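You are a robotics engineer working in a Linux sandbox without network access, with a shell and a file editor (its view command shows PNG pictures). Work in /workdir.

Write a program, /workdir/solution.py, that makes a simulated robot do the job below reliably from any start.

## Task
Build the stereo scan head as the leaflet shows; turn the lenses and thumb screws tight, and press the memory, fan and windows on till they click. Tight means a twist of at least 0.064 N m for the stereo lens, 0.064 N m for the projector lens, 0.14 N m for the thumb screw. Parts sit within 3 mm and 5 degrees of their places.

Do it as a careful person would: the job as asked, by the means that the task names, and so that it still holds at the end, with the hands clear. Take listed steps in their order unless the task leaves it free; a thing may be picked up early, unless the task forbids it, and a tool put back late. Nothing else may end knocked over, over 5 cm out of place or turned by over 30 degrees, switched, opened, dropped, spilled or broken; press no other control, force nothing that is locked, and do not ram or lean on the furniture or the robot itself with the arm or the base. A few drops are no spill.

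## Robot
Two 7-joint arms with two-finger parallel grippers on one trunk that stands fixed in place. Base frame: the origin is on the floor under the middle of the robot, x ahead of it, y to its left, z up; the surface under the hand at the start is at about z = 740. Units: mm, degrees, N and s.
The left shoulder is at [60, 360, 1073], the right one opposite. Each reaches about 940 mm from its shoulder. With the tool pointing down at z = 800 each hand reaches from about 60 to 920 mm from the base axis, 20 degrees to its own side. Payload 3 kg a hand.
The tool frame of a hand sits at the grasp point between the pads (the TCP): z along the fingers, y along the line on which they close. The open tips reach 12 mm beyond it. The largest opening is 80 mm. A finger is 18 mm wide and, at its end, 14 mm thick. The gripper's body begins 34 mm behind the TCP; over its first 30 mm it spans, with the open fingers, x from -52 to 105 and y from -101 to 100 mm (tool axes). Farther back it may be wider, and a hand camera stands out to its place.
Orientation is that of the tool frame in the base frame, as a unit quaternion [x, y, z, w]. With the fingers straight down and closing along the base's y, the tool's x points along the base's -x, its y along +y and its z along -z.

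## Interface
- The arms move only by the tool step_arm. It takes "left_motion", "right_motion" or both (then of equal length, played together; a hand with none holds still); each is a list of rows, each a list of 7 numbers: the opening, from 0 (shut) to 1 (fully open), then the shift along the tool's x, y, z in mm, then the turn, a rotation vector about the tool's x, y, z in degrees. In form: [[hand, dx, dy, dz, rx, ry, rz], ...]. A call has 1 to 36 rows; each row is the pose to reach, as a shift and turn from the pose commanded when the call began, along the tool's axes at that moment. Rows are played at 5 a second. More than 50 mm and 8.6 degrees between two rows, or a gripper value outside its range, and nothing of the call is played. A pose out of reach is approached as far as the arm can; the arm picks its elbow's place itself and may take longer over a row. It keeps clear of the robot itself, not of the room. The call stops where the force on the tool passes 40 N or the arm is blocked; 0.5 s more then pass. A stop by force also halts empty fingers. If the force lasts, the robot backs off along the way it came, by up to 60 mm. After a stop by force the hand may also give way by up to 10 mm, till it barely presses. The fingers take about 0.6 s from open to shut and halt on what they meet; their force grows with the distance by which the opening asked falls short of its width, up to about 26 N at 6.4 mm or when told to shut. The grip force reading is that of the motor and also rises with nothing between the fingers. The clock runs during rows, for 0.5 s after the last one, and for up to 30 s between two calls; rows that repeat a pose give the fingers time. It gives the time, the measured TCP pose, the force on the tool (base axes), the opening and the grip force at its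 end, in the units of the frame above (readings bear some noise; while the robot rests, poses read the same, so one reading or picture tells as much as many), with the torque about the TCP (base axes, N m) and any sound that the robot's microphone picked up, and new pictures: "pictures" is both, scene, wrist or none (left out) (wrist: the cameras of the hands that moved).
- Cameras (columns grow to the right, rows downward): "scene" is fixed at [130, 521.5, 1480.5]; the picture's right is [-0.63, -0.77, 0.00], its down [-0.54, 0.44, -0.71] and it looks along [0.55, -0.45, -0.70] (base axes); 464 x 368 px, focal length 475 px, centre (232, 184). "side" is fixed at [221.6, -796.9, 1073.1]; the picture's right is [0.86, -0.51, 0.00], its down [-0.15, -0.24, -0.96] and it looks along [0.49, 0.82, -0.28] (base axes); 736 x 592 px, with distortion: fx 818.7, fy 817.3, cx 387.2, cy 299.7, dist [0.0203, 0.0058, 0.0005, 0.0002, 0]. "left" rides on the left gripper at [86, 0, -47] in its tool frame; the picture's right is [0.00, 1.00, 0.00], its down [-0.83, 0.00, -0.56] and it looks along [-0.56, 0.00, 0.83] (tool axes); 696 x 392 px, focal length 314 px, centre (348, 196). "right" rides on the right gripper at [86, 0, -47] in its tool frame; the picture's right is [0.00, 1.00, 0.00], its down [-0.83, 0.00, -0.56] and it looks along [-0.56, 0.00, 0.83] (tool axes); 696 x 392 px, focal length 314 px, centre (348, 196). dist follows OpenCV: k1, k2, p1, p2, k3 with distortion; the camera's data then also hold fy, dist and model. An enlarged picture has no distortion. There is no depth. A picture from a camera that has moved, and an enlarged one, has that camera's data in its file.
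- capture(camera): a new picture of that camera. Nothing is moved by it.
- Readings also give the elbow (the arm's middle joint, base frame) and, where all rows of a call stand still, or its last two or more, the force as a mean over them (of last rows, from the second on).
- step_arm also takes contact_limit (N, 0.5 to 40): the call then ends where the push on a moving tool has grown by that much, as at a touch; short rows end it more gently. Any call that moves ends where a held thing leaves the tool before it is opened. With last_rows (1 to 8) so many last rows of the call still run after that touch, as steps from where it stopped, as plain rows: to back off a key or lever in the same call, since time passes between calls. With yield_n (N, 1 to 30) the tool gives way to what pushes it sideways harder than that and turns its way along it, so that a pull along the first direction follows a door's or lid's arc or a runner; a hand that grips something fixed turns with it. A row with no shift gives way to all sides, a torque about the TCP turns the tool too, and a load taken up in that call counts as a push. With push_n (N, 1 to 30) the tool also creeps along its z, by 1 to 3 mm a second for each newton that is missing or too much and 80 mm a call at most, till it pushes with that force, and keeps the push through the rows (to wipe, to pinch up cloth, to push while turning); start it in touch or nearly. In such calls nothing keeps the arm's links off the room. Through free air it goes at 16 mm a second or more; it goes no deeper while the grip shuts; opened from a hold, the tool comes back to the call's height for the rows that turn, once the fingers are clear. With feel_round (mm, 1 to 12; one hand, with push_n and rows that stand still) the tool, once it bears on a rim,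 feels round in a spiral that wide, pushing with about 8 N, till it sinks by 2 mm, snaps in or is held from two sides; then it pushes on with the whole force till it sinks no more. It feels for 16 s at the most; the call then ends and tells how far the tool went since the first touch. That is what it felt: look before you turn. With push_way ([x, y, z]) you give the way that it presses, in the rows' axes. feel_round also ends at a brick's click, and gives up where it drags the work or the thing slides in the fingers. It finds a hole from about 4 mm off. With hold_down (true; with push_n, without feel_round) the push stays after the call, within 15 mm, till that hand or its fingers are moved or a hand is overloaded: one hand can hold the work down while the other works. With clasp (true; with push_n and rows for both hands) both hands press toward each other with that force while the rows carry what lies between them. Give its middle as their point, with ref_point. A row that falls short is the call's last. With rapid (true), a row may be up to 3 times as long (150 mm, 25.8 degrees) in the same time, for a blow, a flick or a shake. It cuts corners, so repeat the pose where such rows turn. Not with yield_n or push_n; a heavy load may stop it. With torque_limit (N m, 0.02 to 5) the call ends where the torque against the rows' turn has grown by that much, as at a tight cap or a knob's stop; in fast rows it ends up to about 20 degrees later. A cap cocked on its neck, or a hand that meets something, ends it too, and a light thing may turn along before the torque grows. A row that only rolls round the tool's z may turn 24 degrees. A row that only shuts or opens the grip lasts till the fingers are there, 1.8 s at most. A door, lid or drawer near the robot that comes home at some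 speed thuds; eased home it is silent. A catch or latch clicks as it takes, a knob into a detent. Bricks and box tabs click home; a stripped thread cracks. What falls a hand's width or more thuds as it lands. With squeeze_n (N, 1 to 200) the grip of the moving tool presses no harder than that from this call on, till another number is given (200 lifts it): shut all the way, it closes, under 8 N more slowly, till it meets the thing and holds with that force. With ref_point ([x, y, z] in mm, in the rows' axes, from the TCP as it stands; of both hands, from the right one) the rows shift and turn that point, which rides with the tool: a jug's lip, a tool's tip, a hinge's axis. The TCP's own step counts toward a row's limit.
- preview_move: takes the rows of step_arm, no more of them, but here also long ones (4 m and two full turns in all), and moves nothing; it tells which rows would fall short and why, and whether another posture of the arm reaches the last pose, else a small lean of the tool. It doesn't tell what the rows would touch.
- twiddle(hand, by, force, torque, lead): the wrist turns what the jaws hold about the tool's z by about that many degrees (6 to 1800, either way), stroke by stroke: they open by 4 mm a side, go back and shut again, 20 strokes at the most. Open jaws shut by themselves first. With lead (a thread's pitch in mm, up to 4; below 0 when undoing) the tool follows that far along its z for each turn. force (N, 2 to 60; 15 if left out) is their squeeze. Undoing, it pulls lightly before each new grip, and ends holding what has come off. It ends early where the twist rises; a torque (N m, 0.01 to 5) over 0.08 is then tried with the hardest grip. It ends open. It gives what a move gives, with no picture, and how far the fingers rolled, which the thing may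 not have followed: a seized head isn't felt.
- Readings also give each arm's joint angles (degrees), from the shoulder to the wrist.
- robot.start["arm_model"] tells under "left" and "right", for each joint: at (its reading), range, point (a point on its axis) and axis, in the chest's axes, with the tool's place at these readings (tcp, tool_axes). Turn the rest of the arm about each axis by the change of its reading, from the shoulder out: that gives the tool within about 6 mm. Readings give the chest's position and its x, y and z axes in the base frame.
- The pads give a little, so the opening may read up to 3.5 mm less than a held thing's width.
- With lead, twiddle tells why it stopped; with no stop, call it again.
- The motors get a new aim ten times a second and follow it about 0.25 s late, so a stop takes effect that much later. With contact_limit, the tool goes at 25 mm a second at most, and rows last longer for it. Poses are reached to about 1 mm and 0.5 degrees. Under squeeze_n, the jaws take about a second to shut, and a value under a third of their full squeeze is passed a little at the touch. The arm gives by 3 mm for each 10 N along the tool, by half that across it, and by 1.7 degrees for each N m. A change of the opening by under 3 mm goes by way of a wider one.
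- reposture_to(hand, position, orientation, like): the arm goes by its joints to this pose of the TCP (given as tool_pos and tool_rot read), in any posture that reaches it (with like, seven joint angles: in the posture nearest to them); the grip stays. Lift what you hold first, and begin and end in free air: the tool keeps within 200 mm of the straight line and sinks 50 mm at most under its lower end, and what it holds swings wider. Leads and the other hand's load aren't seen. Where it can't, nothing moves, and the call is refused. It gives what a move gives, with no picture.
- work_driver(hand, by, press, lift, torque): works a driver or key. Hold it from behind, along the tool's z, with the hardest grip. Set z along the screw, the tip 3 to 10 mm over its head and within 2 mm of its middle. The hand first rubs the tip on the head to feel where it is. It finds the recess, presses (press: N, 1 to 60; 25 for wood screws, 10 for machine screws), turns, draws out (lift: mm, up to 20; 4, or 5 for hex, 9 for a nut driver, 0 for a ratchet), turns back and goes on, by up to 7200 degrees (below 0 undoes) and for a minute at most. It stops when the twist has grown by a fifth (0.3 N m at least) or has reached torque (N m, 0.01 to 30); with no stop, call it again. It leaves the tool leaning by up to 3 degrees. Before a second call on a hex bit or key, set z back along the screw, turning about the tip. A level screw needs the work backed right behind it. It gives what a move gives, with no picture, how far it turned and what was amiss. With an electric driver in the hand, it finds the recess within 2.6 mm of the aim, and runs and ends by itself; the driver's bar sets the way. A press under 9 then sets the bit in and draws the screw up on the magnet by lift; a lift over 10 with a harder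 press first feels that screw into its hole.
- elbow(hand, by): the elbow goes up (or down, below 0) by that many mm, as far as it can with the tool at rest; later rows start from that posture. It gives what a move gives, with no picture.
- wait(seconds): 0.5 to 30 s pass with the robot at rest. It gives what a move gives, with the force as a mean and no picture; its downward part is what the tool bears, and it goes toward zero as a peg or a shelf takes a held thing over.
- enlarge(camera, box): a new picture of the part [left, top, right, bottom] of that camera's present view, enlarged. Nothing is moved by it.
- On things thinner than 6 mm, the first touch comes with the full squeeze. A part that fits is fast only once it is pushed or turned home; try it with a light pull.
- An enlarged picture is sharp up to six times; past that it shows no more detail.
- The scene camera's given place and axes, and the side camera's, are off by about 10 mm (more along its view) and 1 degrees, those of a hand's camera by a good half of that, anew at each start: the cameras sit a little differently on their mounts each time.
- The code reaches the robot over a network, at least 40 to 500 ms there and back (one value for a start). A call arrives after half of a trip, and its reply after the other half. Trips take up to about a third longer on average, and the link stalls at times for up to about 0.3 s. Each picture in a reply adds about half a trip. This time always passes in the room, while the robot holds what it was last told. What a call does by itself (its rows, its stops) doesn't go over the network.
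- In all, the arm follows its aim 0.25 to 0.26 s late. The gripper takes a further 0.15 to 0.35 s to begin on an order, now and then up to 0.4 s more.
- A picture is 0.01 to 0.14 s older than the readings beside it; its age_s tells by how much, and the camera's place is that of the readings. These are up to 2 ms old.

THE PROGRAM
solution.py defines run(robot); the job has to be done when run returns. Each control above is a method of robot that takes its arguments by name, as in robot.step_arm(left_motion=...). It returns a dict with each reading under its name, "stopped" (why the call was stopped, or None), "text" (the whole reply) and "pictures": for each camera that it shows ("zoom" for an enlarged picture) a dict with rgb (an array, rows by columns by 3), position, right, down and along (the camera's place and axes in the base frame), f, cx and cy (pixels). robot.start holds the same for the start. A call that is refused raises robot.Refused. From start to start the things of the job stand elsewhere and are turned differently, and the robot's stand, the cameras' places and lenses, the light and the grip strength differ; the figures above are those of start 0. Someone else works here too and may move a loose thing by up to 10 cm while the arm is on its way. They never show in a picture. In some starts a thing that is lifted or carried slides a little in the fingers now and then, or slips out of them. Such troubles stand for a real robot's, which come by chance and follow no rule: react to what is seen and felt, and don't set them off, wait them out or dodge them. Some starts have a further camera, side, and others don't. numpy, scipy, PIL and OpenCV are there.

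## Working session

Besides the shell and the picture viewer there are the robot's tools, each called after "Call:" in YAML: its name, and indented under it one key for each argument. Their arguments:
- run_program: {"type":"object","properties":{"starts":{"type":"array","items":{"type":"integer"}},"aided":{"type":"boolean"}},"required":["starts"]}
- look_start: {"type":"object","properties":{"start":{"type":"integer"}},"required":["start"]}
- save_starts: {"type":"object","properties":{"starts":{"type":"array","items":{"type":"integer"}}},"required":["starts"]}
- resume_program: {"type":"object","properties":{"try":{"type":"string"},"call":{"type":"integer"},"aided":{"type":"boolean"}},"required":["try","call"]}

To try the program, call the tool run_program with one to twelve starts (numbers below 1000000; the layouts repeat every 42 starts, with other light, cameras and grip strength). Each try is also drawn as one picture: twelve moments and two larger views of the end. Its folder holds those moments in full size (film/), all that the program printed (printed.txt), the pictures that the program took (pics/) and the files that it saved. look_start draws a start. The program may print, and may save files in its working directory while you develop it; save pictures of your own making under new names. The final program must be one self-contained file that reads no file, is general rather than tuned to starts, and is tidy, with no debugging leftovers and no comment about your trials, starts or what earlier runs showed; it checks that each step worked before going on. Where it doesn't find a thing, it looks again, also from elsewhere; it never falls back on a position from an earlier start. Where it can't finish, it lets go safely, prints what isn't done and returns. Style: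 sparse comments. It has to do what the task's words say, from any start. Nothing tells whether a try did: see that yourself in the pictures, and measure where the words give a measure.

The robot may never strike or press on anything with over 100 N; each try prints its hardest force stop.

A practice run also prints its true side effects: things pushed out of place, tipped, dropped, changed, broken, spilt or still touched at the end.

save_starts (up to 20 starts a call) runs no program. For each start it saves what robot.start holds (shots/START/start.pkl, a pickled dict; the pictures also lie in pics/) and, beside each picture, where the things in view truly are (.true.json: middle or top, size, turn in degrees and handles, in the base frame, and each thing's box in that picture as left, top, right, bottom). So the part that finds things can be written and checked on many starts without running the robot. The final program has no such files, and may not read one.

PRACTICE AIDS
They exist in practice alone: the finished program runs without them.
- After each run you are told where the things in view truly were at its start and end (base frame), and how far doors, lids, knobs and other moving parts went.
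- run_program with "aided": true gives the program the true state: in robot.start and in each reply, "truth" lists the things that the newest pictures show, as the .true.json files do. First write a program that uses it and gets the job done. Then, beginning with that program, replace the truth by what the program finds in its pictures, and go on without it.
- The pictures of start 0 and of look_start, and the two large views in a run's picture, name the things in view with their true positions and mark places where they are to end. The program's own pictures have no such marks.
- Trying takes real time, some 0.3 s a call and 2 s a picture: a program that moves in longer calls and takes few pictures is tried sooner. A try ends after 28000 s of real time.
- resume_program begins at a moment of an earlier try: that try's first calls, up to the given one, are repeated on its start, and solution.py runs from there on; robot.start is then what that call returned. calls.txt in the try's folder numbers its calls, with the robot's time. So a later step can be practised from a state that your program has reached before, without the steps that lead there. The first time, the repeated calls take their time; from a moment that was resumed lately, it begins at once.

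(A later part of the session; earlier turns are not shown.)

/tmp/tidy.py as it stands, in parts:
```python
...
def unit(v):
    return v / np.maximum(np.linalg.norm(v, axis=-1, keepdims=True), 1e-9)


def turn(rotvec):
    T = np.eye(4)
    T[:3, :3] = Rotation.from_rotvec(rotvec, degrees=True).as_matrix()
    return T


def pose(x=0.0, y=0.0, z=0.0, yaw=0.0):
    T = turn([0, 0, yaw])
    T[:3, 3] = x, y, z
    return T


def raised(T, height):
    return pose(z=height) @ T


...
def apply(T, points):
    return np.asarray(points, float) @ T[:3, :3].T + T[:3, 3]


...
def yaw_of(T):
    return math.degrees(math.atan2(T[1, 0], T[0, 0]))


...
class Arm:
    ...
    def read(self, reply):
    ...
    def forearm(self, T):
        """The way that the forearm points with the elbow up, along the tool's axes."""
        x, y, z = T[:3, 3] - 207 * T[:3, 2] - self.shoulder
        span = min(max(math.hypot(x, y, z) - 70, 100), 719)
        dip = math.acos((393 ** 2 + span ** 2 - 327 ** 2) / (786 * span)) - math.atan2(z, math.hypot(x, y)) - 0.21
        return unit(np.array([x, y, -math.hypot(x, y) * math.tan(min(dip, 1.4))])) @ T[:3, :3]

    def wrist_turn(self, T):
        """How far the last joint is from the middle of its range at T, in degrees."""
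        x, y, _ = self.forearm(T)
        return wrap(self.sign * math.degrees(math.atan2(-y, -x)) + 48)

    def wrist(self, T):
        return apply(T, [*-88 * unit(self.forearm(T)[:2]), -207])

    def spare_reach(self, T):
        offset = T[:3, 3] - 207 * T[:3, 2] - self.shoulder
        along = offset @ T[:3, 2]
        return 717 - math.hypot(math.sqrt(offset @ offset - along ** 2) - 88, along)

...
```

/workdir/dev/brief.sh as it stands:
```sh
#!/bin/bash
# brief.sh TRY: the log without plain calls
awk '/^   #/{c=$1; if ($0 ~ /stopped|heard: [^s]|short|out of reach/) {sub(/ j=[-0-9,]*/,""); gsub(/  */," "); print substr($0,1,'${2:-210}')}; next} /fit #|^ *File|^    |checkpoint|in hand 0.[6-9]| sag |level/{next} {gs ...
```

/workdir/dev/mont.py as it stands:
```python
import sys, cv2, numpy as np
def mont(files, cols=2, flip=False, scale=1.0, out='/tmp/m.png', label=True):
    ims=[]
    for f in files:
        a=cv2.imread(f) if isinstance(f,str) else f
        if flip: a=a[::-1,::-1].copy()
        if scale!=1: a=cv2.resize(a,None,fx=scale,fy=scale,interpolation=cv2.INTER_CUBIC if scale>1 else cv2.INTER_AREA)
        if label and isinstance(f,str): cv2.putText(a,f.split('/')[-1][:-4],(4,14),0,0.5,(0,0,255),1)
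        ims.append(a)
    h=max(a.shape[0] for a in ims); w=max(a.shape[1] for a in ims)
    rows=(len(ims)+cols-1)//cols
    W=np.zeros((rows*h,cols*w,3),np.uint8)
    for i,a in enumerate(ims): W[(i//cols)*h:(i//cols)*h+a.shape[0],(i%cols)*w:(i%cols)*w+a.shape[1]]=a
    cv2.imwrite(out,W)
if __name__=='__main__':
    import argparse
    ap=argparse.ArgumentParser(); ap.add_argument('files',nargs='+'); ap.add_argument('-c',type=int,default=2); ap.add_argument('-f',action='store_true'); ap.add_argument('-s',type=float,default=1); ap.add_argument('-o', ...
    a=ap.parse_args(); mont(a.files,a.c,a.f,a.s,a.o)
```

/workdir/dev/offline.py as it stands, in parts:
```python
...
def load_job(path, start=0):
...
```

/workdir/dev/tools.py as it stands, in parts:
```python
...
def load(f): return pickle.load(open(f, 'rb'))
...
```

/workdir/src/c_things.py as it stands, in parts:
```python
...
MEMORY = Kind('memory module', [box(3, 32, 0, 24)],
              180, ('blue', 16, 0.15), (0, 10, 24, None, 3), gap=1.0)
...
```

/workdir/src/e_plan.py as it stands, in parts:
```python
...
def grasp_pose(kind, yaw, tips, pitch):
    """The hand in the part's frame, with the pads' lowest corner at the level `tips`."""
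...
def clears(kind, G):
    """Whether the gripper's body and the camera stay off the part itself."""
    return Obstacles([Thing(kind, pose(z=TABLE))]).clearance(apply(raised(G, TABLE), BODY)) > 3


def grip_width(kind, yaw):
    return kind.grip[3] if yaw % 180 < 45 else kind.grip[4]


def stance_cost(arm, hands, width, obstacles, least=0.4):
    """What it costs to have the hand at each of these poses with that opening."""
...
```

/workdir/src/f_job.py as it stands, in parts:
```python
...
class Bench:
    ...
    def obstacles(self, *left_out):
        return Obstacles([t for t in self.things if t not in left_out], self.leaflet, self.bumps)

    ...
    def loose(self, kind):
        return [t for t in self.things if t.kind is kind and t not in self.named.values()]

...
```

```bash
cd /workdir && grep -n -A2 -E '#12[0-6] ' runs/044_start32/log.txt | cut -c1-420; bash dev/brief.sh 044_start74 400 | tail -30; cat src/e_x_rescue.py
```

```text
145:   #120 step_arm l 18  t=293 j=26,62,-27,72,-65,28,-66 p=[886.2 296.2 847.3] F=[ 0.  -0.7  1.1] M=-0.010 g=0 w=16.6 
146:   #122 step_arm l 5  t=295 j=23,72,-22,54,-58,35,-75 p=[916.8 256.3 830.7] F=[ 0.9 -0.1  0.2] M=-0.020 g=0 w=16.6 
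147:      fit #123 ['MEMORY'] moved [ 0.02 -0.47 -0.  ] [-0.   -0.   -0.31] support 0.88 0.70
148:   #124 step_arm l 10 {'contact_limit': 8} t=298 j=23,76,-23,50,-59,35,-73 p=[919.1 255.9 809.2] F=[ 0.  -1.   0.3] M=-0.030 g=0 w=16.6 the left forearm leant on something, up to 31 N | stops so far: 1 | stopped in row 7 (left hand): the arm was blocked (forearm on something outside); the commanded pose is now the measured one
149-LOST the fingers met something at the memory module
150:   #125 step_arm l 3  t=299 j=23,76,-23,50,-59,35,-73 p=[919.3 256.1 809.2] F=[1.  0.4 0. ] M=0.000 g=0 w=25.4 the left forearm leant on something, up to 9 N | stops so far: 1
151:   #126 step_arm l 7  t=302 j=24,70,-23,56,-59,35,-74 p=[918.7 256.5 848.2] F=[0.  0.6 1.3] M=0.010 g=0 w=25.4 the left forearm leant on something, up to 6 N | stops so far: 1
152-== checkpoint seek call 126
153-   #127 step_arm l 23  t=307 j=-14,60,19,58,2,56,-66 p=[873.2 364.7 891.3] F=[ 0.3 -0.1 -0.1] M=0.010 g=0 w=80.1 stops so far: 1
#36 board / processor board final left 6.05 [-11.35 0. 16.38] (([10. , -0.24, 0. ]), -91.3906052091984) 7 33.60 None
#44  wide sight 0.54 [1.09 0.79] 0.00
#54  left [-0.67 -0.59] 0.15 0.73
#54 heat sink / heat sink final left 4.28 [-0. 0. 25.5] (([-0., 0., 0.]), -92.8768842666184) 7 28 None
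#76  left [ 0.2 -0.15] 0.08 0.93
#76 memory / memory module relay left 6.53 [ 0. -16.38 28.79] (([ 38.22, -46.25, 0. ]), -140.42992503676805) 7 3.00 None
 #82 step_arm l 10 {'contact_limit': 8} t=157 p=[919.2 257.5 822.1] F=[-0.1 -0.4 -0.2] M=-0.020 g=0 w=16.5 the left forearm leant on something, up to 32 N | stops so far: 1 | stopped in row 4 (left hand): the arm was blocked (forearm on something outside); the commanded pose is now the measured one
#82 LOST the fingers met something at the memory module
#89  place memory module 0.24 [929.25 268.08 772. ]
#95  sighting memory module 0.70 0.75 [928.95 267.56 757.35] 0.56 1.00
#95  picture s096 accepted
#95 memory / memory module relay left 7.26 [ 0. -9.45 24.79] (([ 38.25, -46.22, 0. ]), -140.38960409790184) 7 3.00 None
 #101 step_arm l 10 {'contact_limit': 8} t=209 p=[924.9 258.4 825.5] F=[0.5 0.5 1.4] M=0.050 g=0 w=16.7 the left forearm leant on something, up to 33 N | stops so far: 2 | stopped in row 3 (left hand): the arm was blocked (forearm on something outside); the commanded pose is now the measured one
#101 LOST the fingers met something at the memory module
#108  place memory module 0.23 [929.82 267.88 772. ]
#114  sighting memory module 0.65 0.76 [929.25 267.69 758.67] 0.96 1.00
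#114  picture s115 accepted
#114 memory / memory module relay left 7.10 [ 0. -10.59 29.61] (([ 31.94, -38.47, 0. ]), -140.29663595636887) 3.50 3.00 None
 #121 step_arm l 4 t=264 p=[924.9 257.2 797.1] F=[ 1.1 -0.7 1.9] M=0.070 g=0 w=9.9 the left forearm leant on something, up to 46 N | hardest press of base, trunk or arm so far: 45 N | stops so far: 3 | stopped in row 2 (left hand): the arm was blocked (forearm on something outside); the commanded pose is now the measured one
 #123 step_arm l 4 t=266 p=[923.9 256.9 797.6] F=[-0.3 -0.8 -0.9] M=-0.020 g=0 w=9.9 the left forearm leant on something, up to 46 N | hardest press of base, trunk or arm so far: 46 N | stops so far: 4 | stopped in row 3 (left hand): the arm was blocked (forearm on something outside); the commanded pose is now the measured one
 #125 step_arm l 4 t=268 p=[923.9 259.8 795.5] F=[-0.3 0. 0.2] M=0.010 g=0 w=9.9 the left forearm leant on something, up to 43 N | hardest press of base, trunk or arm so far: 46 N | stops so far: 5 | stopped in row 2 (left hand): the arm was blocked (forearm on something outside); the commanded pose is now the measured one
 #127 step_arm l 4 t=270 p=[923.1 258.5 796.2] F=[ 0.2 -0.4 0.6] M=0.010 g=0 w=9.9 the left forearm leant on something, up to 44 N | hardest press of base, trunk or arm so far: 46 N | stops so far: 6 | stopped in row 3 (left hand): the arm was blocked (forearm on something outside); the commanded pose is now the measured one
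 #129 step_arm l 4 t=273 p=[923.7 258.8 796. ] F=[-0.4 1.3 -0.1] M=0.050 g=0 w=9.9 the left forearm leant on something, up to 43 N | hardest press of base, trunk or arm so far: 46 N | stops so far: 7 | stopped in row 3 (left hand): the arm was blocked (forearm on something outside); the commanded pose is now the measured one
 #131 step_arm l 4 t=275 p=[923.3 261.5 795.2] F=[ 0.5 -1.1 0. ] M=0.020 g=0 w=9.9 the left forearm leant on something, up to 44 N | hardest press of base, trunk or arm so far: 46 N | stops so far: 8 | stopped in row 3 (left hand): the arm was blocked (forearm on something outside); the commanded pose is now the measured one
#149  sighting memory module 0.71 0.85 [518.73 -0.19 739.22] 0.77 1.00
#149  picture s150 accepted
#149 memory / memory module final right 4.83 [-0. -0. 22.] (([ 0., -0., 0.]), 39.05643600258945) 7 3 None
#169  left [-0.79 -0.29] 0.28 0.93
# ---------------------------------------------------------------- planning for a thing that has fallen over

@functools.lru_cache(None)
def fine_surface(kind):
    return surface(kind.solids, min(1.5, kind.radius / 12))


def frame_of(y, z):
    T = np.eye(4)
    T[:3, 1:3] = np.c_[unit(y), unit(z - (z @ unit(y)) * unit(y))]
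    T[:3, 0] = np.cross(T[:3, 1], T[:3, 2])
    return T


def pinch(points, normals, x, z):
    """Shuts the pads on points in the tool's axes, with the TCP at x, z: the cost, the middle along y and the width."""
    dx, y, dz = (points - [x, 0, z]).T
    between = (np.abs(dx) < 10.5) & (dz < 13)
    under = between & (dz > -7)
    if not under.any() or dz.min() < -30:
        return None
    low, high = y[under].min(), y[under].max()
    sure = under & (np.abs(dx) < 8) & (dz > -5) & (dz < 11.2)
    touch = [np.c_[dx, dz][sure & (np.abs(y - side) < 0.3) & (k * normals[:, 1] > 0.95)]
             for k, side in ((-1, low), (1, high))]
    middle, width = (low + high) / 2, high - low
    if not all(map(len, touch)) or width > 66 or np.abs(y[between] - middle).max() > width / 2 + 3:
        return None
    start, end = np.maximum(*(t.min(0) for t in touch)), np.minimum(*(t.max(0) for t in touch))
    extent = np.linalg.norm(end - start)
    if (end - start).min() < -0.5 or extent < 3:
        return None
    return max(0, 12 - extent) ** 2 / 25 + max(0, start[1] - 5) ** 2 / 6, middle, width


def pinches(kind, T):
    """Ways to grip the thing as it lies, as plans without an arm."""
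    (points, normals), up = fine_surface(kind), T[2, :3]
    axes = [k * np.eye(3)[i] for k in (-1, 1) for i in ((2,) if kind.round else (0, 1, 2))]
    if kind.round:
        axes += [pose(yaw=yaw)[:3, 1] for yaw in range(0, 360, 30)]
    floor = (points @ up).min()
    for y in (y for y in axes if abs(y @ up) < 0.5):
        for lean in range(-60, 61, 10):
            R = frame_of(y, -up) @ turn([0, lean, 0])
            local, facing, rise = points @ R[:3, :3], normals @ R[:3, :3], up @ R[:3, :3]
            middle, half = (local.max(0) + local.min(0)) / 2, np.ptp(local, axis=0) / 2
            for x in middle[0] + np.linspace(-1, 1, 7) * (half[0] + 1):
                lowest = (floor - rise[0] * x - rise[1] * middle[1] + 9 * abs(rise[0])) / rise[2] - 12
                for z in lowest + np.array([0.3, 2, 4.5, 7.5, 11, 15, 20, 27, 36, 48, 60]) / rise[2]:
                    found = pinch(local, facing, x, z)
                    if found and math.hypot(x - middle[0], z - middle[2]) < 70:
                        cost = found[0] + abs(lean) / 40 + 4 * abs(y @ up) + abs(x - middle[0]) / 30
                        yield Plan(cost, grasp=R @ pose(x, found[1], z), width=round(found[2], 1))


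def scoops(kind, T):
    """Loose grips across the thing's middle from any side, good only for moving it."""
    points = apply(T, fine_surface(kind)[0])
    for yaw, lean, share in patch(range(0, 360, 15), range(-60, 61, 10), (0.1, 0.35)):
        corner = 9 * (math.cos(math.radians(lean)) + abs(math.sin(math.radians(lean))))
        level = points[:, 2].min() + share * np.ptp(points[:, 2]) + corner
        H = hand_pose((*points.mean(0)[:2], level), yaw, lean) @ pose(z=-3)
        x, y, z = apply(inv(H), points).T
        across = y[(np.abs(x) < 10.5) & (z < 13)]
        if z.min() > -30 and len(across) and np.ptp(across) < 66:
            grasp, width = inv(T) @ H @ pose(y=(across.min() + across.max()) / 2), np.ptp(across)
            yield Plan(abs(lean) / 40 + width / 8, grasp=grasp, width=round(width), loose=True)


def awkward(arm, hands):
    """An extra cost for leaning poses near the ends of the wrist's ranges."""
    return np.array([max(0, abs(arm.wrist_turn(H)) - 125) / 8 + 60 * max(0, arm.forearm(H)[2] - 0.85) for H in hands])


def pickups(arm, T, ways, obstacles):
    """Those of the ways that this arm can take without touching anything, the cheapest first."""
    found = []
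    for width in {round(w.width) for w in ways}:
        some = [w for w in ways if round(w.width) == width]
        for margin, penalty in MARGINS:
            hands, opening = [T @ w.grasp for w in some], width + 2 * margin
            cost = stance_cost(arm, hands, opening, obstacles, 0.1) + awkward(arm, hands) + penalty
            for back in (8, 20):
                able = np.flatnonzero(np.isfinite(cost))
                cost[able] += 0.2 * stance_cost(arm, [backed(hands[i], back) for i in able], opening, obstacles)
            found += [w._replace(cost=w.cost + c, arm=arm, margin=margin) for w, c in zip(some, cost) if c < np.inf]
            some = [w for w, c in zip(some, cost) if c > 4]
    return sorted(found, key=lambda w: w.cost)


def lying_flat(kind, T):
    """The nearest attitude in which the thing lies on one of its faces; if it is round, with its y level."""
    up = T[2, :3]
    if kind.round:
        T = T @ pose(yaw=math.degrees(math.atan2(up[1], up[0])))
        up = T[2, :3]
    faces = [k * axis for axis in np.eye(3) for k in (-1, 1)]
    if kind is SCREW:
        faces[-1] = np.array([0.875, 0, 0.485])
    face = T[:3, :3] @ max(faces, key=lambda f: f @ up)
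    return turn(unit(np.cross(face, [0, 0, 1])) * math.degrees(math.acos(min(face[2], 1.0)))) @ T


def settled(kind, T, things):
    """The pose as seen, made exact where the thing lies flat, and on the table or on one of the things."""
    if kind.round:
        T = T @ pose(yaw=math.degrees(math.atan2(T[2, 1], T[2, 0])))
    half, flat = pose(z=kind.height / 2), upright(T, 0) if tilt_of(T) < 5 else lying_flat(kind, T)
    if np.linalg.norm(rotvec_of(flat @ inv(T))) < 4.5:
        T = pose(*((T @ half)[:3, 3] - (flat @ half)[:3, 3])) @ flat
    lowest = T[2, 3] if tilt_of(T) < 0.1 else apply(T, kind.skin)[:, 2].min()
    below = [t for t in things if t.kind in (CHASSIS, COVER, RACK) and t.covers((T @ half)[:3, 3])]
    levels = [TABLE] + [t.T[2, 3] + max(t.kind.solids, key=lambda s: s[3] * s[4])[6] for t in below]
    gap = min((lowest - level for level in levels), key=abs)
    return raised(T, -gap) if abs(gap) < 2 or lowest < TABLE else T


def resting(kind, T, spot):
    """The pose T moved so that the thing touches the table, with its middle over the spot."""
    points = apply(T, kind.skin)
    return pose(*(spot[:2, 3] - points.mean(0)[:2]), TABLE - points[:, 2].min()) @ T


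def set_down(kind, way, attitude, spot, obstacles):
    """The way, with the thing let go at the spot in that attitude at some yaw, or so near it that it settles there."""
    down = (attitude @ way.grasp)[:3, 2]
    lean, size = 180 - tilt_of(attitude @ way.grasp), np.ptp(apply(attitude, kind.skin), axis=0)
    slack = min(20, 0.6 * math.degrees(math.atan2(size[:2].min(), size[2])))
    best = NO_PLAN
    for tip in (t for t in np.linspace(0, slack, 3) if t <= lean < 60 + t):
        tipped = turn(tip * unit(np.cross(down, [0, 0, -1]))) @ attitude
        goals = [resting(kind, pose(yaw=yaw_of(spot) + yaw) @ tipped, spot)
                 for yaw in range(0, 360, 360 if kind is COVER else 30)]
        hands = [T @ way.grasp for T in goals]
        cost = way.cost + tip / 5 + stance_cost(way.arm, hands, way.width + 10, obstacles, 1) + awkward(way.arm, hands)
        best = cheapest([best, way._replace(cost=cost.min(), goal=goals[cost.argmin()])])
    return best


def fit_in(way, goal, period, obstacles):
    """The way, with the thing taken straight to its goal."""
    goals = [goal @ pose(yaw=yaw) for yaw in range(0, 360, period or 15)]
    hands = [T @ way.grasp for T in goals]
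    if tilt_of(hands[0]) < 142:
        return NO_PLAN
    cost = way.cost + (180 - tilt_of(hands[0])) / 12 + stance_cost(way.arm, hands, way.width + 6, obstacles)
    return way._replace(cost=cost.min(), goal=goals[cost.argmin()])


def top_grasps(kind):
    low, top = kind.grip[1:3]
    return [Plan(abs(pitch) / 10 + max(0, 12 - (top - tips)) ** 2 / 18, grasp=G, width=grip_width(kind, yaw))
            for yaw in range(0, 360, 30 if kind.round else 90) if grip_width(kind, yaw)
            for pitch in (0, -15, 15, -30, 30) for tips in np.arange(low, top - 5, 2.0)
            for G in [grasp_pose(kind, yaw, tips, pitch)] if clears(kind, G)]


def hands_apart(way, other):
    """The room between two hands on one thing, while the second comes and the first goes."""
    D, room = inv(way.grasp) @ other.grasp, np.inf
    for back in (0, 5, 14, 35, 80):
        for still, moving, T in ((way, other, D), (other, way, inv(D))):
            if room > 0:
                skin = apply(T, hand_skin(moving.width + 7) - [0, 0, back])
                room = min(room, signed_distance(hand_solids(still.width), skin).min())
    return room


def meeting(kind, way, other, obstacles):
    """The cost and the thing's pose at which two hands, one from each side, can both hold it."""
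    a, b = way.grasp[:3, 2], other.grasp[:3, 2]
    base = inv(frame_of(way.arm.sign * (b - a), a + b + 0.01 * way.grasp[:3, 0])) @ pose(z=-kind.height / 2)
    turns = [turn([roll, 0, 0]) @ turn([0, angle, 0]) @ base for roll in (0, -20, 20) for angle in range(0, 360, 20)]
    turns = [T for T in turns if max((T @ w.grasp)[2, 2] for w in (way, other)) < 0.2]
    best = np.inf, None
    for level in range(860, 1001, 35) if turns else ():
        poses = [pose(x, 0, level) @ T for x in (540, 600) for T in turns]
        cost = (level - 860) / 70 + np.repeat([1.5, 0], len(turns))
        for w, back in ((way, 0), (way, 70), (other, 0), (other, 90)):
            hands = [T @ w.grasp @ pose(z=-back) for T in poses]
            cost = cost + stance_cost(w.arm, hands, 80, obstacles, 20) + awkward(w.arm, hands)
        best = min(best, (cost.min(), poses[cost.argmin()]), key=lambda b: b[0])
    return best


def handover(kind, ways, takers, obstacles, bound):
    """The cheapest of the ways, under the bound, from which the other hand can take the thing from its top."""
    pairs = []
    for way in ways[:150]:
        fitting = []
        for other in takers:
            opposed = other.arm is not way.arm and way.grasp[:3, 2] @ other.grasp[:3, 2] < 0.2
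            if opposed and way.cost + other.cost < bound and len(fitting) < 6:
                room = hands_apart(way, other)
                if room > 0.8:
                    fitting.append((way.cost + other.cost + 8 * math.exp(-room / 2.5), way, other))
        pairs += fitting
    best = NO_PLAN
    for tries, (cost, way, other) in enumerate(sorted(pairs, key=lambda p: p[0])[:200:4]):
        if cost + 2 > min(bound, best.cost) or best.arm and tries > 10:
            break
        extra, at = meeting(kind, way, other, obstacles)
        best = cheapest([best, way._replace(cost=cost + extra, goal=at, handover=other._replace(margin=3.5))])
    return best


def rescue(kind, T, arms, goal, spot, obstacles, relay=True):
    """A plan that rights the thing lying at T: with one hand, by a handover, or by way of a freer place. A thing
    that cannot stand goes straight to its goal."""
    def finish(way):
        if kind in RACKED:
            return fit_in(way, goal, kind.period, obstacles)
        return set_down(kind, way, np.eye(4), spot, obstacles)

    def first(ways, then):
        best = NO_PLAN
        for way in ways:
            best = cheapest([best, then(way)]) if way.cost + 1 < best.cost else best
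        return best

    def possible(ways):
        return sorted((w for arm in arms for w in pickups(arm, T, ways, obstacles)), key=lambda w: w.cost)

    def moved(way, there):
        extra = stance_cost(way.arm, [there @ way.grasp], way.width + 10, obstacles, -1.5)[0]
        return way._replace(goal=there, cost=way.cost + extra)

    ways = possible(list(pinches(kind, T)))
    best = first(ways, finish)
    if kind is COVER:
        return best
    if best.cost > 9:
        takers = sorted((finish(w._replace(arm=arm)) for w in top_grasps(kind) for arm in arms), key=lambda w: w.cost)
        best = cheapest([best, handover(kind, ways, takers, obstacles, best.cost)])
    if relay and ways and best.cost > ways[0].cost + 14:
        for yaw in (0, 90, 180, 270):
            there = resting(kind, pose(yaw=yaw) @ lying_flat(kind, T), spot)
            way = first(ways[:40], lambda w: moved(w, there))
            if way.cost < best.cost:
                onward = rescue(kind, there, arms, goal, spot, obstacles, False).cost
                best = cheapest([best, way._replace(cost=onward + way.cost / 2 + 4)])
    if relay and not best.arm:
        poses = [resting(kind, pose(yaw=yaw) @ T, spot) for yaw in range(0, 360, 45)]
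        best = first(possible(list(scoops(kind, T))), lambda w: cheapest(moved(w, there) for there in poses))
    return best
```

```bash
cd /workdir && grep -l -E 'leant|forearm|upper arm|elbow' runs/0{29,3?,4?}_start*/log.txt | while read f; do echo $f; grep -E 'leant' $f | cut -c1-260; done
```

```text
runs/030_start19/log.txt
runs/044_start32/log.txt
   #124 step_arm l 10 {'contact_limit': 8} t=298 j=23,76,-23,50,-59,35,-73 p=[919.1 255.9 809.2] F=[ 0.  -1.   0.3] M=-0.030 g=0 w=16.6 the left forearm leant on something, up to 31 N | stops so far: 1 | stopped in row 7 (left hand): the arm was blocked (forea
   #125 step_arm l 3  t=299 j=23,76,-23,50,-59,35,-73 p=[919.3 256.1 809.2] F=[1.  0.4 0. ] M=0.000 g=0 w=25.4 the left forearm leant on something, up to 9 N | stops so far: 1
   #126 step_arm l 7  t=302 j=24,70,-23,56,-59,35,-74 p=[918.7 256.5 848.2] F=[0.  0.6 1.3] M=0.010 g=0 w=25.4 the left forearm leant on something, up to 6 N | stops so far: 1
   #143 step_arm l 10 {'contact_limit': 8} t=355 j=19,79,-20,45,-40,35,-91 p=[920.3 261.1 788.3] F=[-0.2 -0.4  0. ] M=0.000 g=0 w=9.8 the left forearm leant on something, up to 8 N | stops so far: 1
runs/044_start74/log.txt
   #82 step_arm l 10 {'contact_limit': 8} t=157 j=31,78,-40,55,-35,28,-81 p=[919.2 257.5 822.1] F=[-0.1 -0.4 -0.2] M=-0.020 g=0 w=16.5 the left forearm leant on something, up to 32 N | stops so far: 1 | stopped in row 4 (left hand): the arm was blocked (forear
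   #101 step_arm l 10 {'contact_limit': 8} t=209 j=33,82,-46,52,-25,29,-86 p=[924.9 258.4 825.5] F=[0.5 0.5 1.4] M=0.050 g=0 w=16.7 the left forearm leant on something, up to 33 N | stops so far: 2 | stopped in row 3 (left hand): the arm was blocked (forearm o
   #102 step_arm l 3  t=211 j=32,82,-46,52,-25,29,-86 p=[925.5 258.9 825.1] F=[-0.3  0.5 -0.2] M=-0.020 g=0 w=25.9 the left forearm leant on something, up to 8 N | stops so far: 2
   #103 step_arm l 7  t=213 j=34,76,-45,57,-26,28,-88 p=[924.5 259.7 864.4] F=[-0.5 -0.9  0.8] M=-0.030 g=0 w=25.9 the left forearm leant on something, up to 6 N | stops so far: 2
   #120 step_arm l 10 {'contact_limit': 8} t=263 j=27,84,-40,44,-13,33,-99 p=[924.3 259.  796.6] F=[ 0.2 -0.5 -0.5] M=0.000 g=0 w=9.9 the left forearm leant on something, up to 31 N | stops so far: 2
   #121 step_arm l 4  t=264 j=28,84,-39,44,-14,32,-99 p=[924.9 257.2 797.1] F=[ 1.1 -0.7  1.9] M=0.070 g=0 w=9.9 the left forearm leant on something, up to 46 N | hardest press of base, trunk or arm so far: 45 N | stops so far: 3 | stopped in row 2 (left hand)
   #122 step_arm l 4  t=265 j=27,84,-39,44,-14,33,-99 p=[922.9 260.8 795.4] F=[ 0.6  0.3 -0.3] M=0.020 g=0 w=9.9 the left forearm leant on something, up to 23 N | hardest press of base, trunk or arm so far: 45 N | stops so far: 3
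   #123 step_arm l 4  t=266 j=28,84,-39,45,-14,32,-99 p=[923.9 256.9 797.6] F=[-0.3 -0.8 -0.9] M=-0.020 g=0 w=9.9 the left forearm leant on something, up to 46 N | hardest press of base, trunk or arm so far: 46 N | stops so far: 4 | stopped in row 3 (left hand
   #124 step_arm l 4  t=267 j=27,84,-39,44,-14,33,-99 p=[923.4 260.3 795.2] F=[-0.6  0.4  1.3] M=-0.010 g=0 w=9.9 the left forearm leant on something, up to 27 N | hardest press of base, trunk or arm so far: 46 N | stops so far: 4
   #125 step_arm l 4  t=268 j=27,84,-38,44,-14,33,-99 p=[923.9 259.8 795.5] F=[-0.3  0.   0.2] M=0.010 g=0 w=9.9 the left forearm leant on something, up to 43 N | hardest press of base, trunk or arm so far: 46 N | stops so far: 5 | stopped in row 2 (left hand)
   #126 step_arm l 4  t=270 j=28,83,-39,46,-15,32,-99 p=[923.3 258.3 796.7] F=[-0.1 -0.1  0.8] M=0.030 g=0 w=9.9 the left forearm leant on something, up to 24 N | hardest press of base, trunk or arm so far: 46 N | stops so far: 5
   #127 step_arm l 4  t=270 j=27,83,-39,45,-15,32,-98 p=[923.1 258.5 796.2] F=[ 0.2 -0.4  0.6] M=0.010 g=0 w=9.9 the left forearm leant on something, up to 44 N | hardest press of base, trunk or arm so far: 46 N | stops so far: 6 | stopped in row 3 (left hand)
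   #128 step_arm l 4  t=272 j=27,84,-38,44,-15,33,-99 p=[923.3 260.6 795. ] F=[-0.2  0.7  0. ] M=0.000 g=0 w=9.9 the left forearm leant on something, up to 23 N | hardest press of base, trunk or arm so far: 46 N | stops so far: 6
   #129 step_arm l 4  t=273 j=27,83,-38,45,-15,32,-98 p=[923.7 258.8 796. ] F=[-0.4  1.3 -0.1] M=0.050 g=0 w=9.9 the left forearm leant on something, up to 43 N | hardest press of base, trunk or arm so far: 46 N | stops so far: 7 | stopped in row 3 (left hand)
   #130 step_arm l 4  t=274 j=27,83,-38,45,-15,32,-99 p=[923.3 259.7 795.5] F=[-0.2  0.6  0.3] M=-0.030 g=0 w=9.9 the left forearm leant on something, up to 26 N | hardest press of base, trunk or arm so far: 46 N | stops so far: 7
   #131 step_arm l 4  t=275 j=27,84,-38,45,-15,33,-98 p=[923.3 261.5 795.2] F=[ 0.5 -1.1  0. ] M=0.020 g=0 w=9.9 the left forearm leant on something, up to 44 N | hardest press of base, trunk or arm so far: 46 N | stops so far: 8 | stopped in row 3 (left hand)
   #132 step_arm l 4  t=277 j=27,83,-38,45,-16,33,-98 p=[923.1 261.5 795.4] F=[ 0.9 -0.5  0.1] M=-0.010 g=0 w=9.9 the left forearm leant on something, up to 25 N | hardest press of base, trunk or arm so far: 46 N | stops so far: 8
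   #133 step_arm l 3  t=278 j=27,84,-38,45,-16,33,-99 p=[923.2 261.4 794.9] F=[0.6 0.1 4.7] M=0.010 g=23 w=2.0 the left forearm leant on something, up to 25 N | hardest press of base, trunk or arm so far: 46 N | stops so far: 8
   #135 step_arm l 7 {'contact_limit': 10} t=280 j=28,80,-38,49,-16,32,-100 p=[921.8 260.6 811.2] F=[ 0.4  0.8 -0.5] M=-0.030 g=23 w=2.0 the left forearm leant on something, up to 14 N | hardest press of base, trunk or arm so far: 46 N | stops so far: 8
```

```bash
cd /workdir && cat > /tmp/fk.py <<'EOF'
exec(open('/workdir/dev/offline.py').read())
S = pickle.load(open('/workdir/shots/0/start.pkl','rb'))
M = S['arm_model']
if len(sys.argv) > 1: print(M['left'])
def fk(side, q):
    m = M[side]; js = m['joints'] if 'joints' in m else None
    T = np.eye(4); pts = []; axes=[]
    for j, a in zip(js, q):
        p, ax = np.array(j['point'], float), np.array(j['axis'], float)
        pts.append(apply(T, p) + [0,0,1073]); axes.append(T[:3,:3] @ ax)
        T = T @ pose(*p) @ turn(ax * (a - j['at'])) @ pose(*-p)
    return np.array(pts), np.array(axes), apply(T, m['tcp']) + [0,0,1073]
if __name__ == '__main__':
  for q in ([23,76,-23,50,-59,35,-73],[19,79,-20,45,-40,35,-91],[31,78,-40,55,-35,28,-81],[33,82,-46,52,-25,29,-86],[27,84,-40,44,-13,33,-99],[23,72,-22,54,-58,35,-75]):
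    p, a, t = fk('left', q); print('elbow', p[3], 'j5', p[4], 'wrist', p[5], 'j6 axis', a[5], 'j7', p[6], 'tcp', t)
  job = load_job('runs/044_start74/ck_076.pkl')
  print([(t.kind.name, t.T[:2,3].round(), round(yaw_of(t.T))) for t in job.things]); print(job.leaflet)
EOF
python3 /tmp/fk.py x; ls runs/044_start74/film runs/044_start74 | head -70
```

```text
{'at': [18.38, -11.34, 5.81, 132.08, 1.33, 59.21, 23.38], 'range': [[-164.0, 164.0], [-99.0, 99.0], [-164.0, 164.0], [6.0, 174.0], [-164.0, 164.0], [-33.0, 179.0], [-209.0, 119.0]], 'point': [[60.0, 360.0, 0.0], [60.0, 360.0, 0.0], [1.0, 379.6, 309.8], [74.7, 346.3, 326.0], [415.5, 196.8, 200.3], [415.5, 196.8, 200.3], [496.3, 161.8, 93.3]], 'axis': [[0.0, 0.0, -1.0], [0.3153, 0.949, 0.0], [0.1867, -0.062, -0.9805], [0.4079, 0.9128, 0.0199], [-0.7885, 0.3412, 0.5118], [0.3971, 0.9178, -0.0001], [-0.0001, 0.0001, 1.0]], 'slides': [False, False, False, False, False, False, False], 'tcp': [496.3, 161.8, -6.7], 'tool_axes': [[-1.0, 0.0004, -0.0001], [0.0004, 1.0, -0.0001], [0.0001, -0.0001, -1.0]]}
runs/044_start74:
calls.txt
ck_036.pkl
ck_055.pkl
ck_077.pkl
ck_084.pkl
ck_103.pkl
ck_170.pkl
film
film.png
log.txt
pics
printed.txt
s096.jpg
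s096.pkl
s115.jpg
s115.pkl
s150.jpg
s150.pkl
solution.py
survey.pkl
v038.jpg
v038.pkl
v042.jpg
v042.pkl
v045.jpg
v045.pkl
v046.jpg
v046.pkl
v055.jpg
v055.pkl
v057.jpg
v057.pkl
v063.jpg
v063.pkl
v066.jpg
v066.pkl
v067.jpg
v067.pkl
v077.jpg
v077.pkl
v081.jpg
v081.pkl
v100.jpg
v100.pkl
v119.jpg
v119.pkl
v134.jpg
v134.pkl
v137.jpg
v137.pkl
v154.jpg
v154.pkl
v158.jpg
v158.pkl
v161.jpg
v161.pkl
v162.jpg
v162.pkl
v170.jpg
v170.pkl

runs/044_start74/film:
00_0s.png
01_19s.png
02_39s.png
03_78s.png
04_94s.png
05_114s.png
06_127s.pngTraceback (most recent call last):
  File "/tmp/fk.py", line 15, in <module>
    p, a, t = fk('left', q); print('elbow', p[3], 'j5', p[4], 'wrist', p[5], 'j6 axis', a[5], 'j7', p[6], 'tcp', t)
              ~~^^^^^^^^^^^
  File "/tmp/fk.py", line 8, in fk
    for j, a in zip(js, q):
                ~~~^^^^^^^
TypeError: 'NoneType' object is not iterable
```

View /workdir/runs/044_start74/film.png

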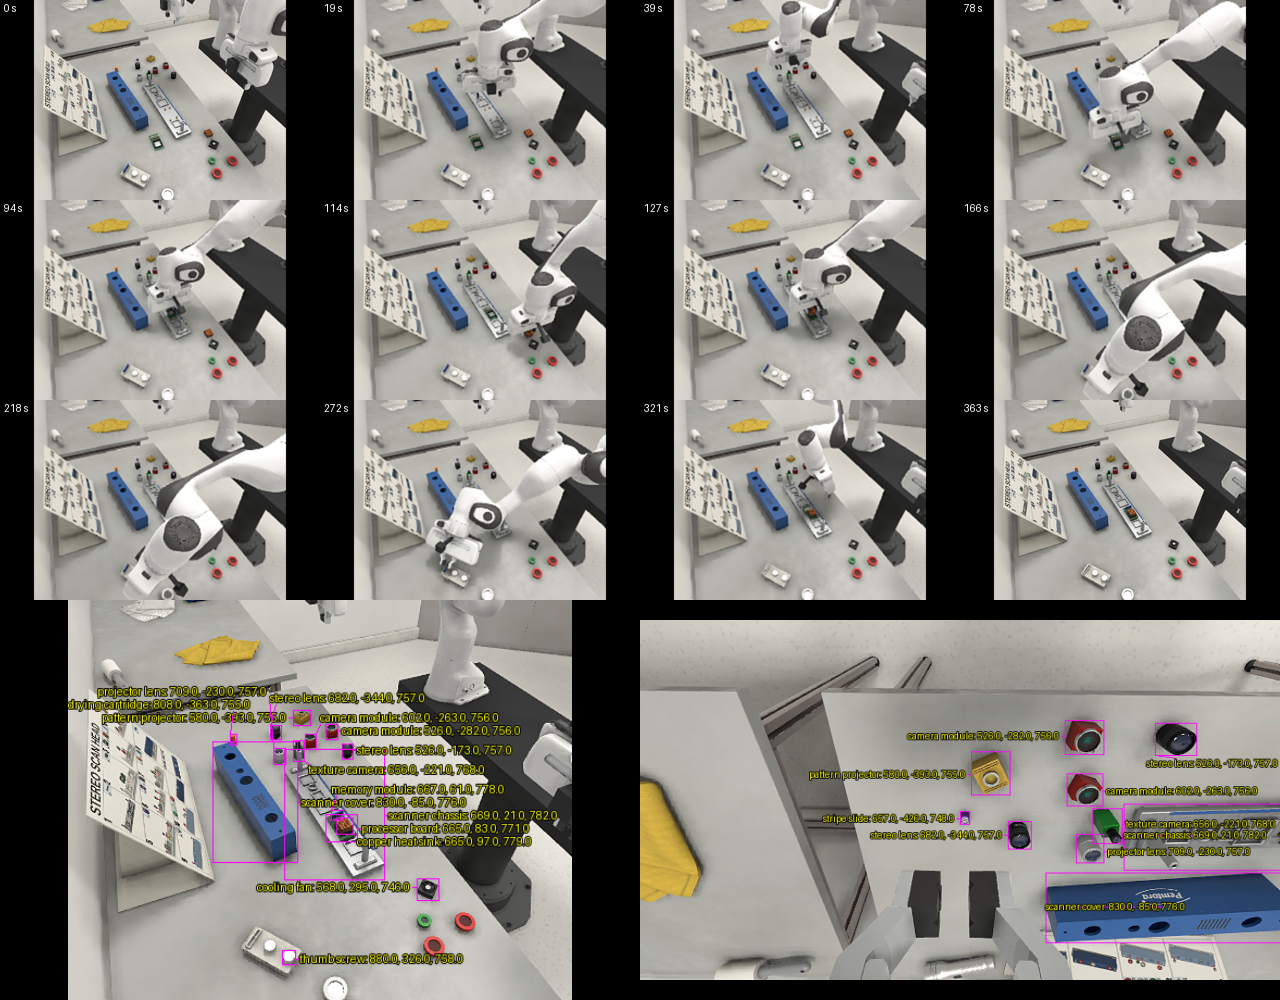

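```bash
cd /workdir && cat > /tmp/fk.py <<'EOF'
exec(open('/workdir/dev/offline.py').read())
S = pickle.load(open('/workdir/shots/0/start.pkl','rb'))
M = S['arm_model']
def fk(side, q):
    m = M[side]
    T = np.eye(4); pts = []; axes=[]
    for p, ax, at, a in zip(m['point'], m['axis'], m['at'], q):
        p, ax = np.array(p, float), np.array(ax, float)
        pts.append(apply(T, p) + [0,0,1073]); axes.append(T[:3,:3] @ ax)
        T = T @ pose(*p) @ turn(ax * (a - at)) @ pose(*-p)
    H = np.eye(4); H[:3,:3] = np.array(m['tool_axes']).T; H[:3,3] = m['tcp']
    return np.array(pts), np.array(axes), raised(T @ H, 1073)
def seg(p, a, b):
    t = np.clip((p-a)@(b-a)/((b-a)@(b-a)), 0, 1); return np.linalg.norm(a + t*(b-a) - p), t
if __name__ == '__main__':
  job = load_job('runs/044_start74/ck_077.pkl')
  post = apply(job.named['chassis'].T, [-170, 0, 84]); print(post)
  arm = job.arms[0]
  for q in ([23,76,-23,50,-59,35,-73],[19,79,-20,45,-40,35,-91],[31,78,-40,55,-35,28,-81],[33,82,-46,52,-25,29,-86],[27,84,-40,44,-13,33,-99],[23,72,-22,54,-58,35,-75]):
    p, a, H = fk('left', q); print('elbow', p[3], 'wrist', p[5], 'j6 axis', a[5], 'j5 axis', a[4], 'tcp', H[:3,3], 'post', seg(post, p[5], p[5] + 384 * a[4]), 'model', arm.wrist(H), H[:3,:3] @ arm.forearm(H))
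  print([(t.kind.name, t.T[:2,3].round(), round(yaw_of(t.T))) for t in job.things]); print(job.leaflet)
EOF
python3 /tmp/fk.py x
```

```text
[661.46 190.85 824.  ]
elbow [ 371.77  262.67 1075.82] wrist [734.98 210.92 935.48] j6 axis [0.53 0.06 0.85] j5 axis [-0.85  0.03  0.53] tcp [921.62 249.76 816.05] post (np.float64(135.01287755350629), np.float64(0.0071078983184522755)) model [721.07 204.14 907.13] [ 0.93 -0.29 -0.22]
elbow [ 376.49  280.85 1057.25] wrist [742.6  231.98 923.56] j6 axis [0.48 0.43 0.76] j5 axis [-0.86  0.04  0.52] tcp [921.73 265.49 791.67] post (np.float64(133.87696493429922), np.float64(0.04241789454312356)) model [732.79 218.03 904.12] [ 0.96 -0.25 -0.14]
elbow [ 363.54  239.46 1076.93] wrist [729.89 219.82 936.58] j6 axis [0.47 0.2  0.86] j5 axis [-0.86 -0.1   0.49] tcp [919.97 260.08 823.21] post (np.float64(134.74911194998083), np.float64(0.016177841414777305)) model [721.54 213.49 918.33] [ 0.93 -0.28 -0.22]
elbow [ 361.47  234.96 1060.27] wrist [730.94 211.08 929.06] j6 axis [0.42 0.25 0.87] j5 axis [-0.88 -0.1   0.46] tcp [923.94 256.31 822.7 ] post (np.float64(126.62124018554235), np.float64(0.0404794505694275)) model [724.93 205.54 914.41] [ 0.94 -0.28 -0.19]
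elbow [ 370.    261.54 1043.23] wrist [740.94 222.24 920.13] j6 axis [0.36 0.54 0.76] j5 axis [-0.89 -0.05  0.45] tcp [927.17 265.57 801.6 ] post (np.float64(125.40461261354045), np.float64(0.07444288910126118)) model [736.84 214.15 909.87] [ 0.96 -0.26 -0.1 ]
elbow [ 370.49  261.76 1097.96] wrist [734.1  214.18 957.18] j6 axis [0.53 0.11 0.84] j5 axis [-0.85  0.03  0.53] tcp [918.94 253.9  835.26] post (np.float64(153.48573522391766), np.float64(0.0)) model [720.47 206.12 929.7 ] [ 0.93 -0.28 -0.21]
[('chassis', array([669.,  21.]), -87), ('cover', array([830., -85.]), -83), ('rack', array([929., 268.]), -50), ('memory module', array([929., 268.]), -50), ('thumb screw', array([907., 296.]), -50), ('thumb screw', array([881., 327.]), -50), ('processor board', array([667.,  83.]), -87), ('heat sink', array([666.,  95.]), -87), ('fan', array([567., 295.]), -53), ('red window', array([546., 387.]), -90), ('red window', array([628., 405.]), -90), ('green window', array([616., 354.]), -90), ('white window', array([826., 404.]), -90), ('pattern projector', array([ 580., -393.]), -62), ('camera module', array([ 526., -281.]), -96), ('camera module', array([ 603., -262.]), -106), ('texture camera', array([ 656., -220.]), -79), ('drying cartridge', array([ 808., -362.]), -90), ('stripe slide', array([ 658., -425.]), -90), ('stereo lens', array([ 526., -172.]), -90), ('stereo lens', array([ 682., -343.]), -90), ('projector lens', array([ 709., -229.]), -90)]
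[[  -0.28    0.48   -0.83 1029.59]
 [  -0.96   -0.14    0.24  -78.87]
 [  -0.      0.87    0.5   747.  ]
 [   0.      0.      0.      1.  ]]
```

```bash
cd /workdir && cat > /tmp/mem.py <<'EOF'
exec(open('/workdir/dev/offline.py').read())
job = load_job('runs/044_start74/ck_077.pkl')
mem, = job.loose(MEMORY); arm = job.arms[0]
print(MEMORY.grip, MEMORY.solids)
goal = job.named['board'].T @ pose(22, 0, 6.8)
ob = job.obstacles(mem)
post = apply(job.named['chassis'].T, [-170, 0, 84])
for yaw in (0, 90, 180, 270):
    for pitch in range(-60, 61, 5):
        G = grasp_pose(MEMORY, yaw, 12, pitch); H = mem.T @ G
        if arm.spare_reach(H) > -10:
            f = arm.forearm(H); n = H[:3,:3] @ unit(np.array([-f[1], f[0], 0]))
            c = arm.wrist(H) + 70 * n
            print(yaw, pitch, grip_width(MEMORY, yaw), 'spare %.1f turn %.0f' % (arm.spare_reach(H), arm.wrist_turn(H)), stance_cost(arm, [H], (grip_width(MEMORY, yaw) or 32) + 7, ob), 'goal', [stance_cost(arm, [goal @ pose(yaw=k) @ G], (grip_width(MEMORY, yaw) or 32) + 6, ob) for k in (0, 180)], c, np.linalg.norm(c - post).round(), clears(MEMORY, G))
EOF
python3 /tmp/mem.py; grep -n "MEMORY" src/c_things.py
```

```text
(0, 10, 24, None, 3) [('box', 0.0, 0.0, 1.5, 16.0, 0, 24)]
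0 35 None spare -5.7 turn -8 [inf] goal [array([inf]), array([inf])] [767.86 287.92 959.44] 198.0 False
0 40 None spare 0.0 turn -11 [inf] goal [array([inf]), array([inf])] [761.01 297.16 952.83] 194.0 False
0 45 None spare 4.7 turn -17 [inf] goal [array([inf]), array([inf])] [758.36 303.91 950.01] 195.0 False
0 50 None spare 8.5 turn -24 [inf] goal [array([inf]), array([inf])] [756.47 312.03 947.39] 197.0 False
0 55 None spare 11.4 turn -30 [inf] goal [array([inf]), array([inf])] [754.98 321.81 944.37] 201.0 False
0 60 None spare 13.5 turn -37 [inf] goal [array([inf]), array([inf])] [753.7  333.27 940.54] 206.0 False
90 35 3 spare -7.2 turn 105 [inf] goal [array([4.56]), array([inf])] [743.01 160.64 893.41] 111.0 False
90 40 3 spare -1.6 turn 108 [inf] goal [array([4.65]), array([inf])] [733.05 159.57 876.32] 94.0 False
90 45 3 spare 3.1 turn 113 [inf] goal [array([4.75]), array([inf])] [722.95 163.01 860.13] 77.0 False
90 50 3 spare 6.7 turn 120 [inf] goal [array([inf]), array([inf])] [713.52 169.68 845.56] 60.0 False
90 55 3 spare 9.6 turn 126 [inf] goal [array([inf]), array([inf])] [705.77 176.23 831.9 ] 47.0 False
90 60 3 spare 11.6 turn 132 [inf] goal [array([inf]), array([inf])] [699.37 182.53 819.25] 39.0 False
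180 -60 None spare 13.5 turn 143 [5.69] goal [array([1.47]), array([inf])] [753.7  333.27 940.54] 206.0 True
180 -55 None spare 11.4 turn 150 [3.88] goal [array([1.16]), array([inf])] [754.98 321.81 944.37] 201.0 True
180 -50 None spare 8.5 turn 156 [2.39] goal [array([1.1]), array([0.49])] [756.47 312.03 947.39] 197.0 True
180 -45 None spare 4.7 turn 163 [inf] goal [array([1.06]), array([0.32])] [758.36 303.91 950.01] 195.0 True
180 -40 None spare 0.0 turn 169 [inf] goal [array([1.05]), array([0.27])] [761.01 297.16 952.83] 194.0 True
180 -35 None spare -5.7 turn 172 [inf] goal [array([1.06]), array([0.24])] [767.86 287.92 959.44] 198.0 True
270 -60 3 spare 11.6 turn -48 [1.66] goal [array([3.8]), array([inf])] [699.37 182.53 819.25] 39.0 True
270 -55 3 spare 9.6 turn -54 [1.76] goal [array([3.83]), array([inf])] [705.77 176.23 831.9 ] 47.0 True
270 -50 3 spare 6.7 turn -60 [1.93] goal [array([3.9]), array([inf])] [713.52 169.68 845.56] 60.0 True
270 -45 3 spare 3.1 turn -67 [inf] goal [array([4.]), array([inf])] [722.95 163.01 860.13] 77.0 True
270 -40 3 spare -1.6 turn -72 [inf] goal [array([4.1]), array([inf])] [733.05 159.57 876.32] 94.0 True
270 -35 3 spare -7.2 turn -75 [inf] goal [array([4.2]), array([inf])] [743.01 160.64 893.41] 111.0 True
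44:MEMORY = Kind('memory module', [box(3, 32, 0, 24)],
69:RACKED = MEMORY, SCREW  # these cannot stand by themselves
```

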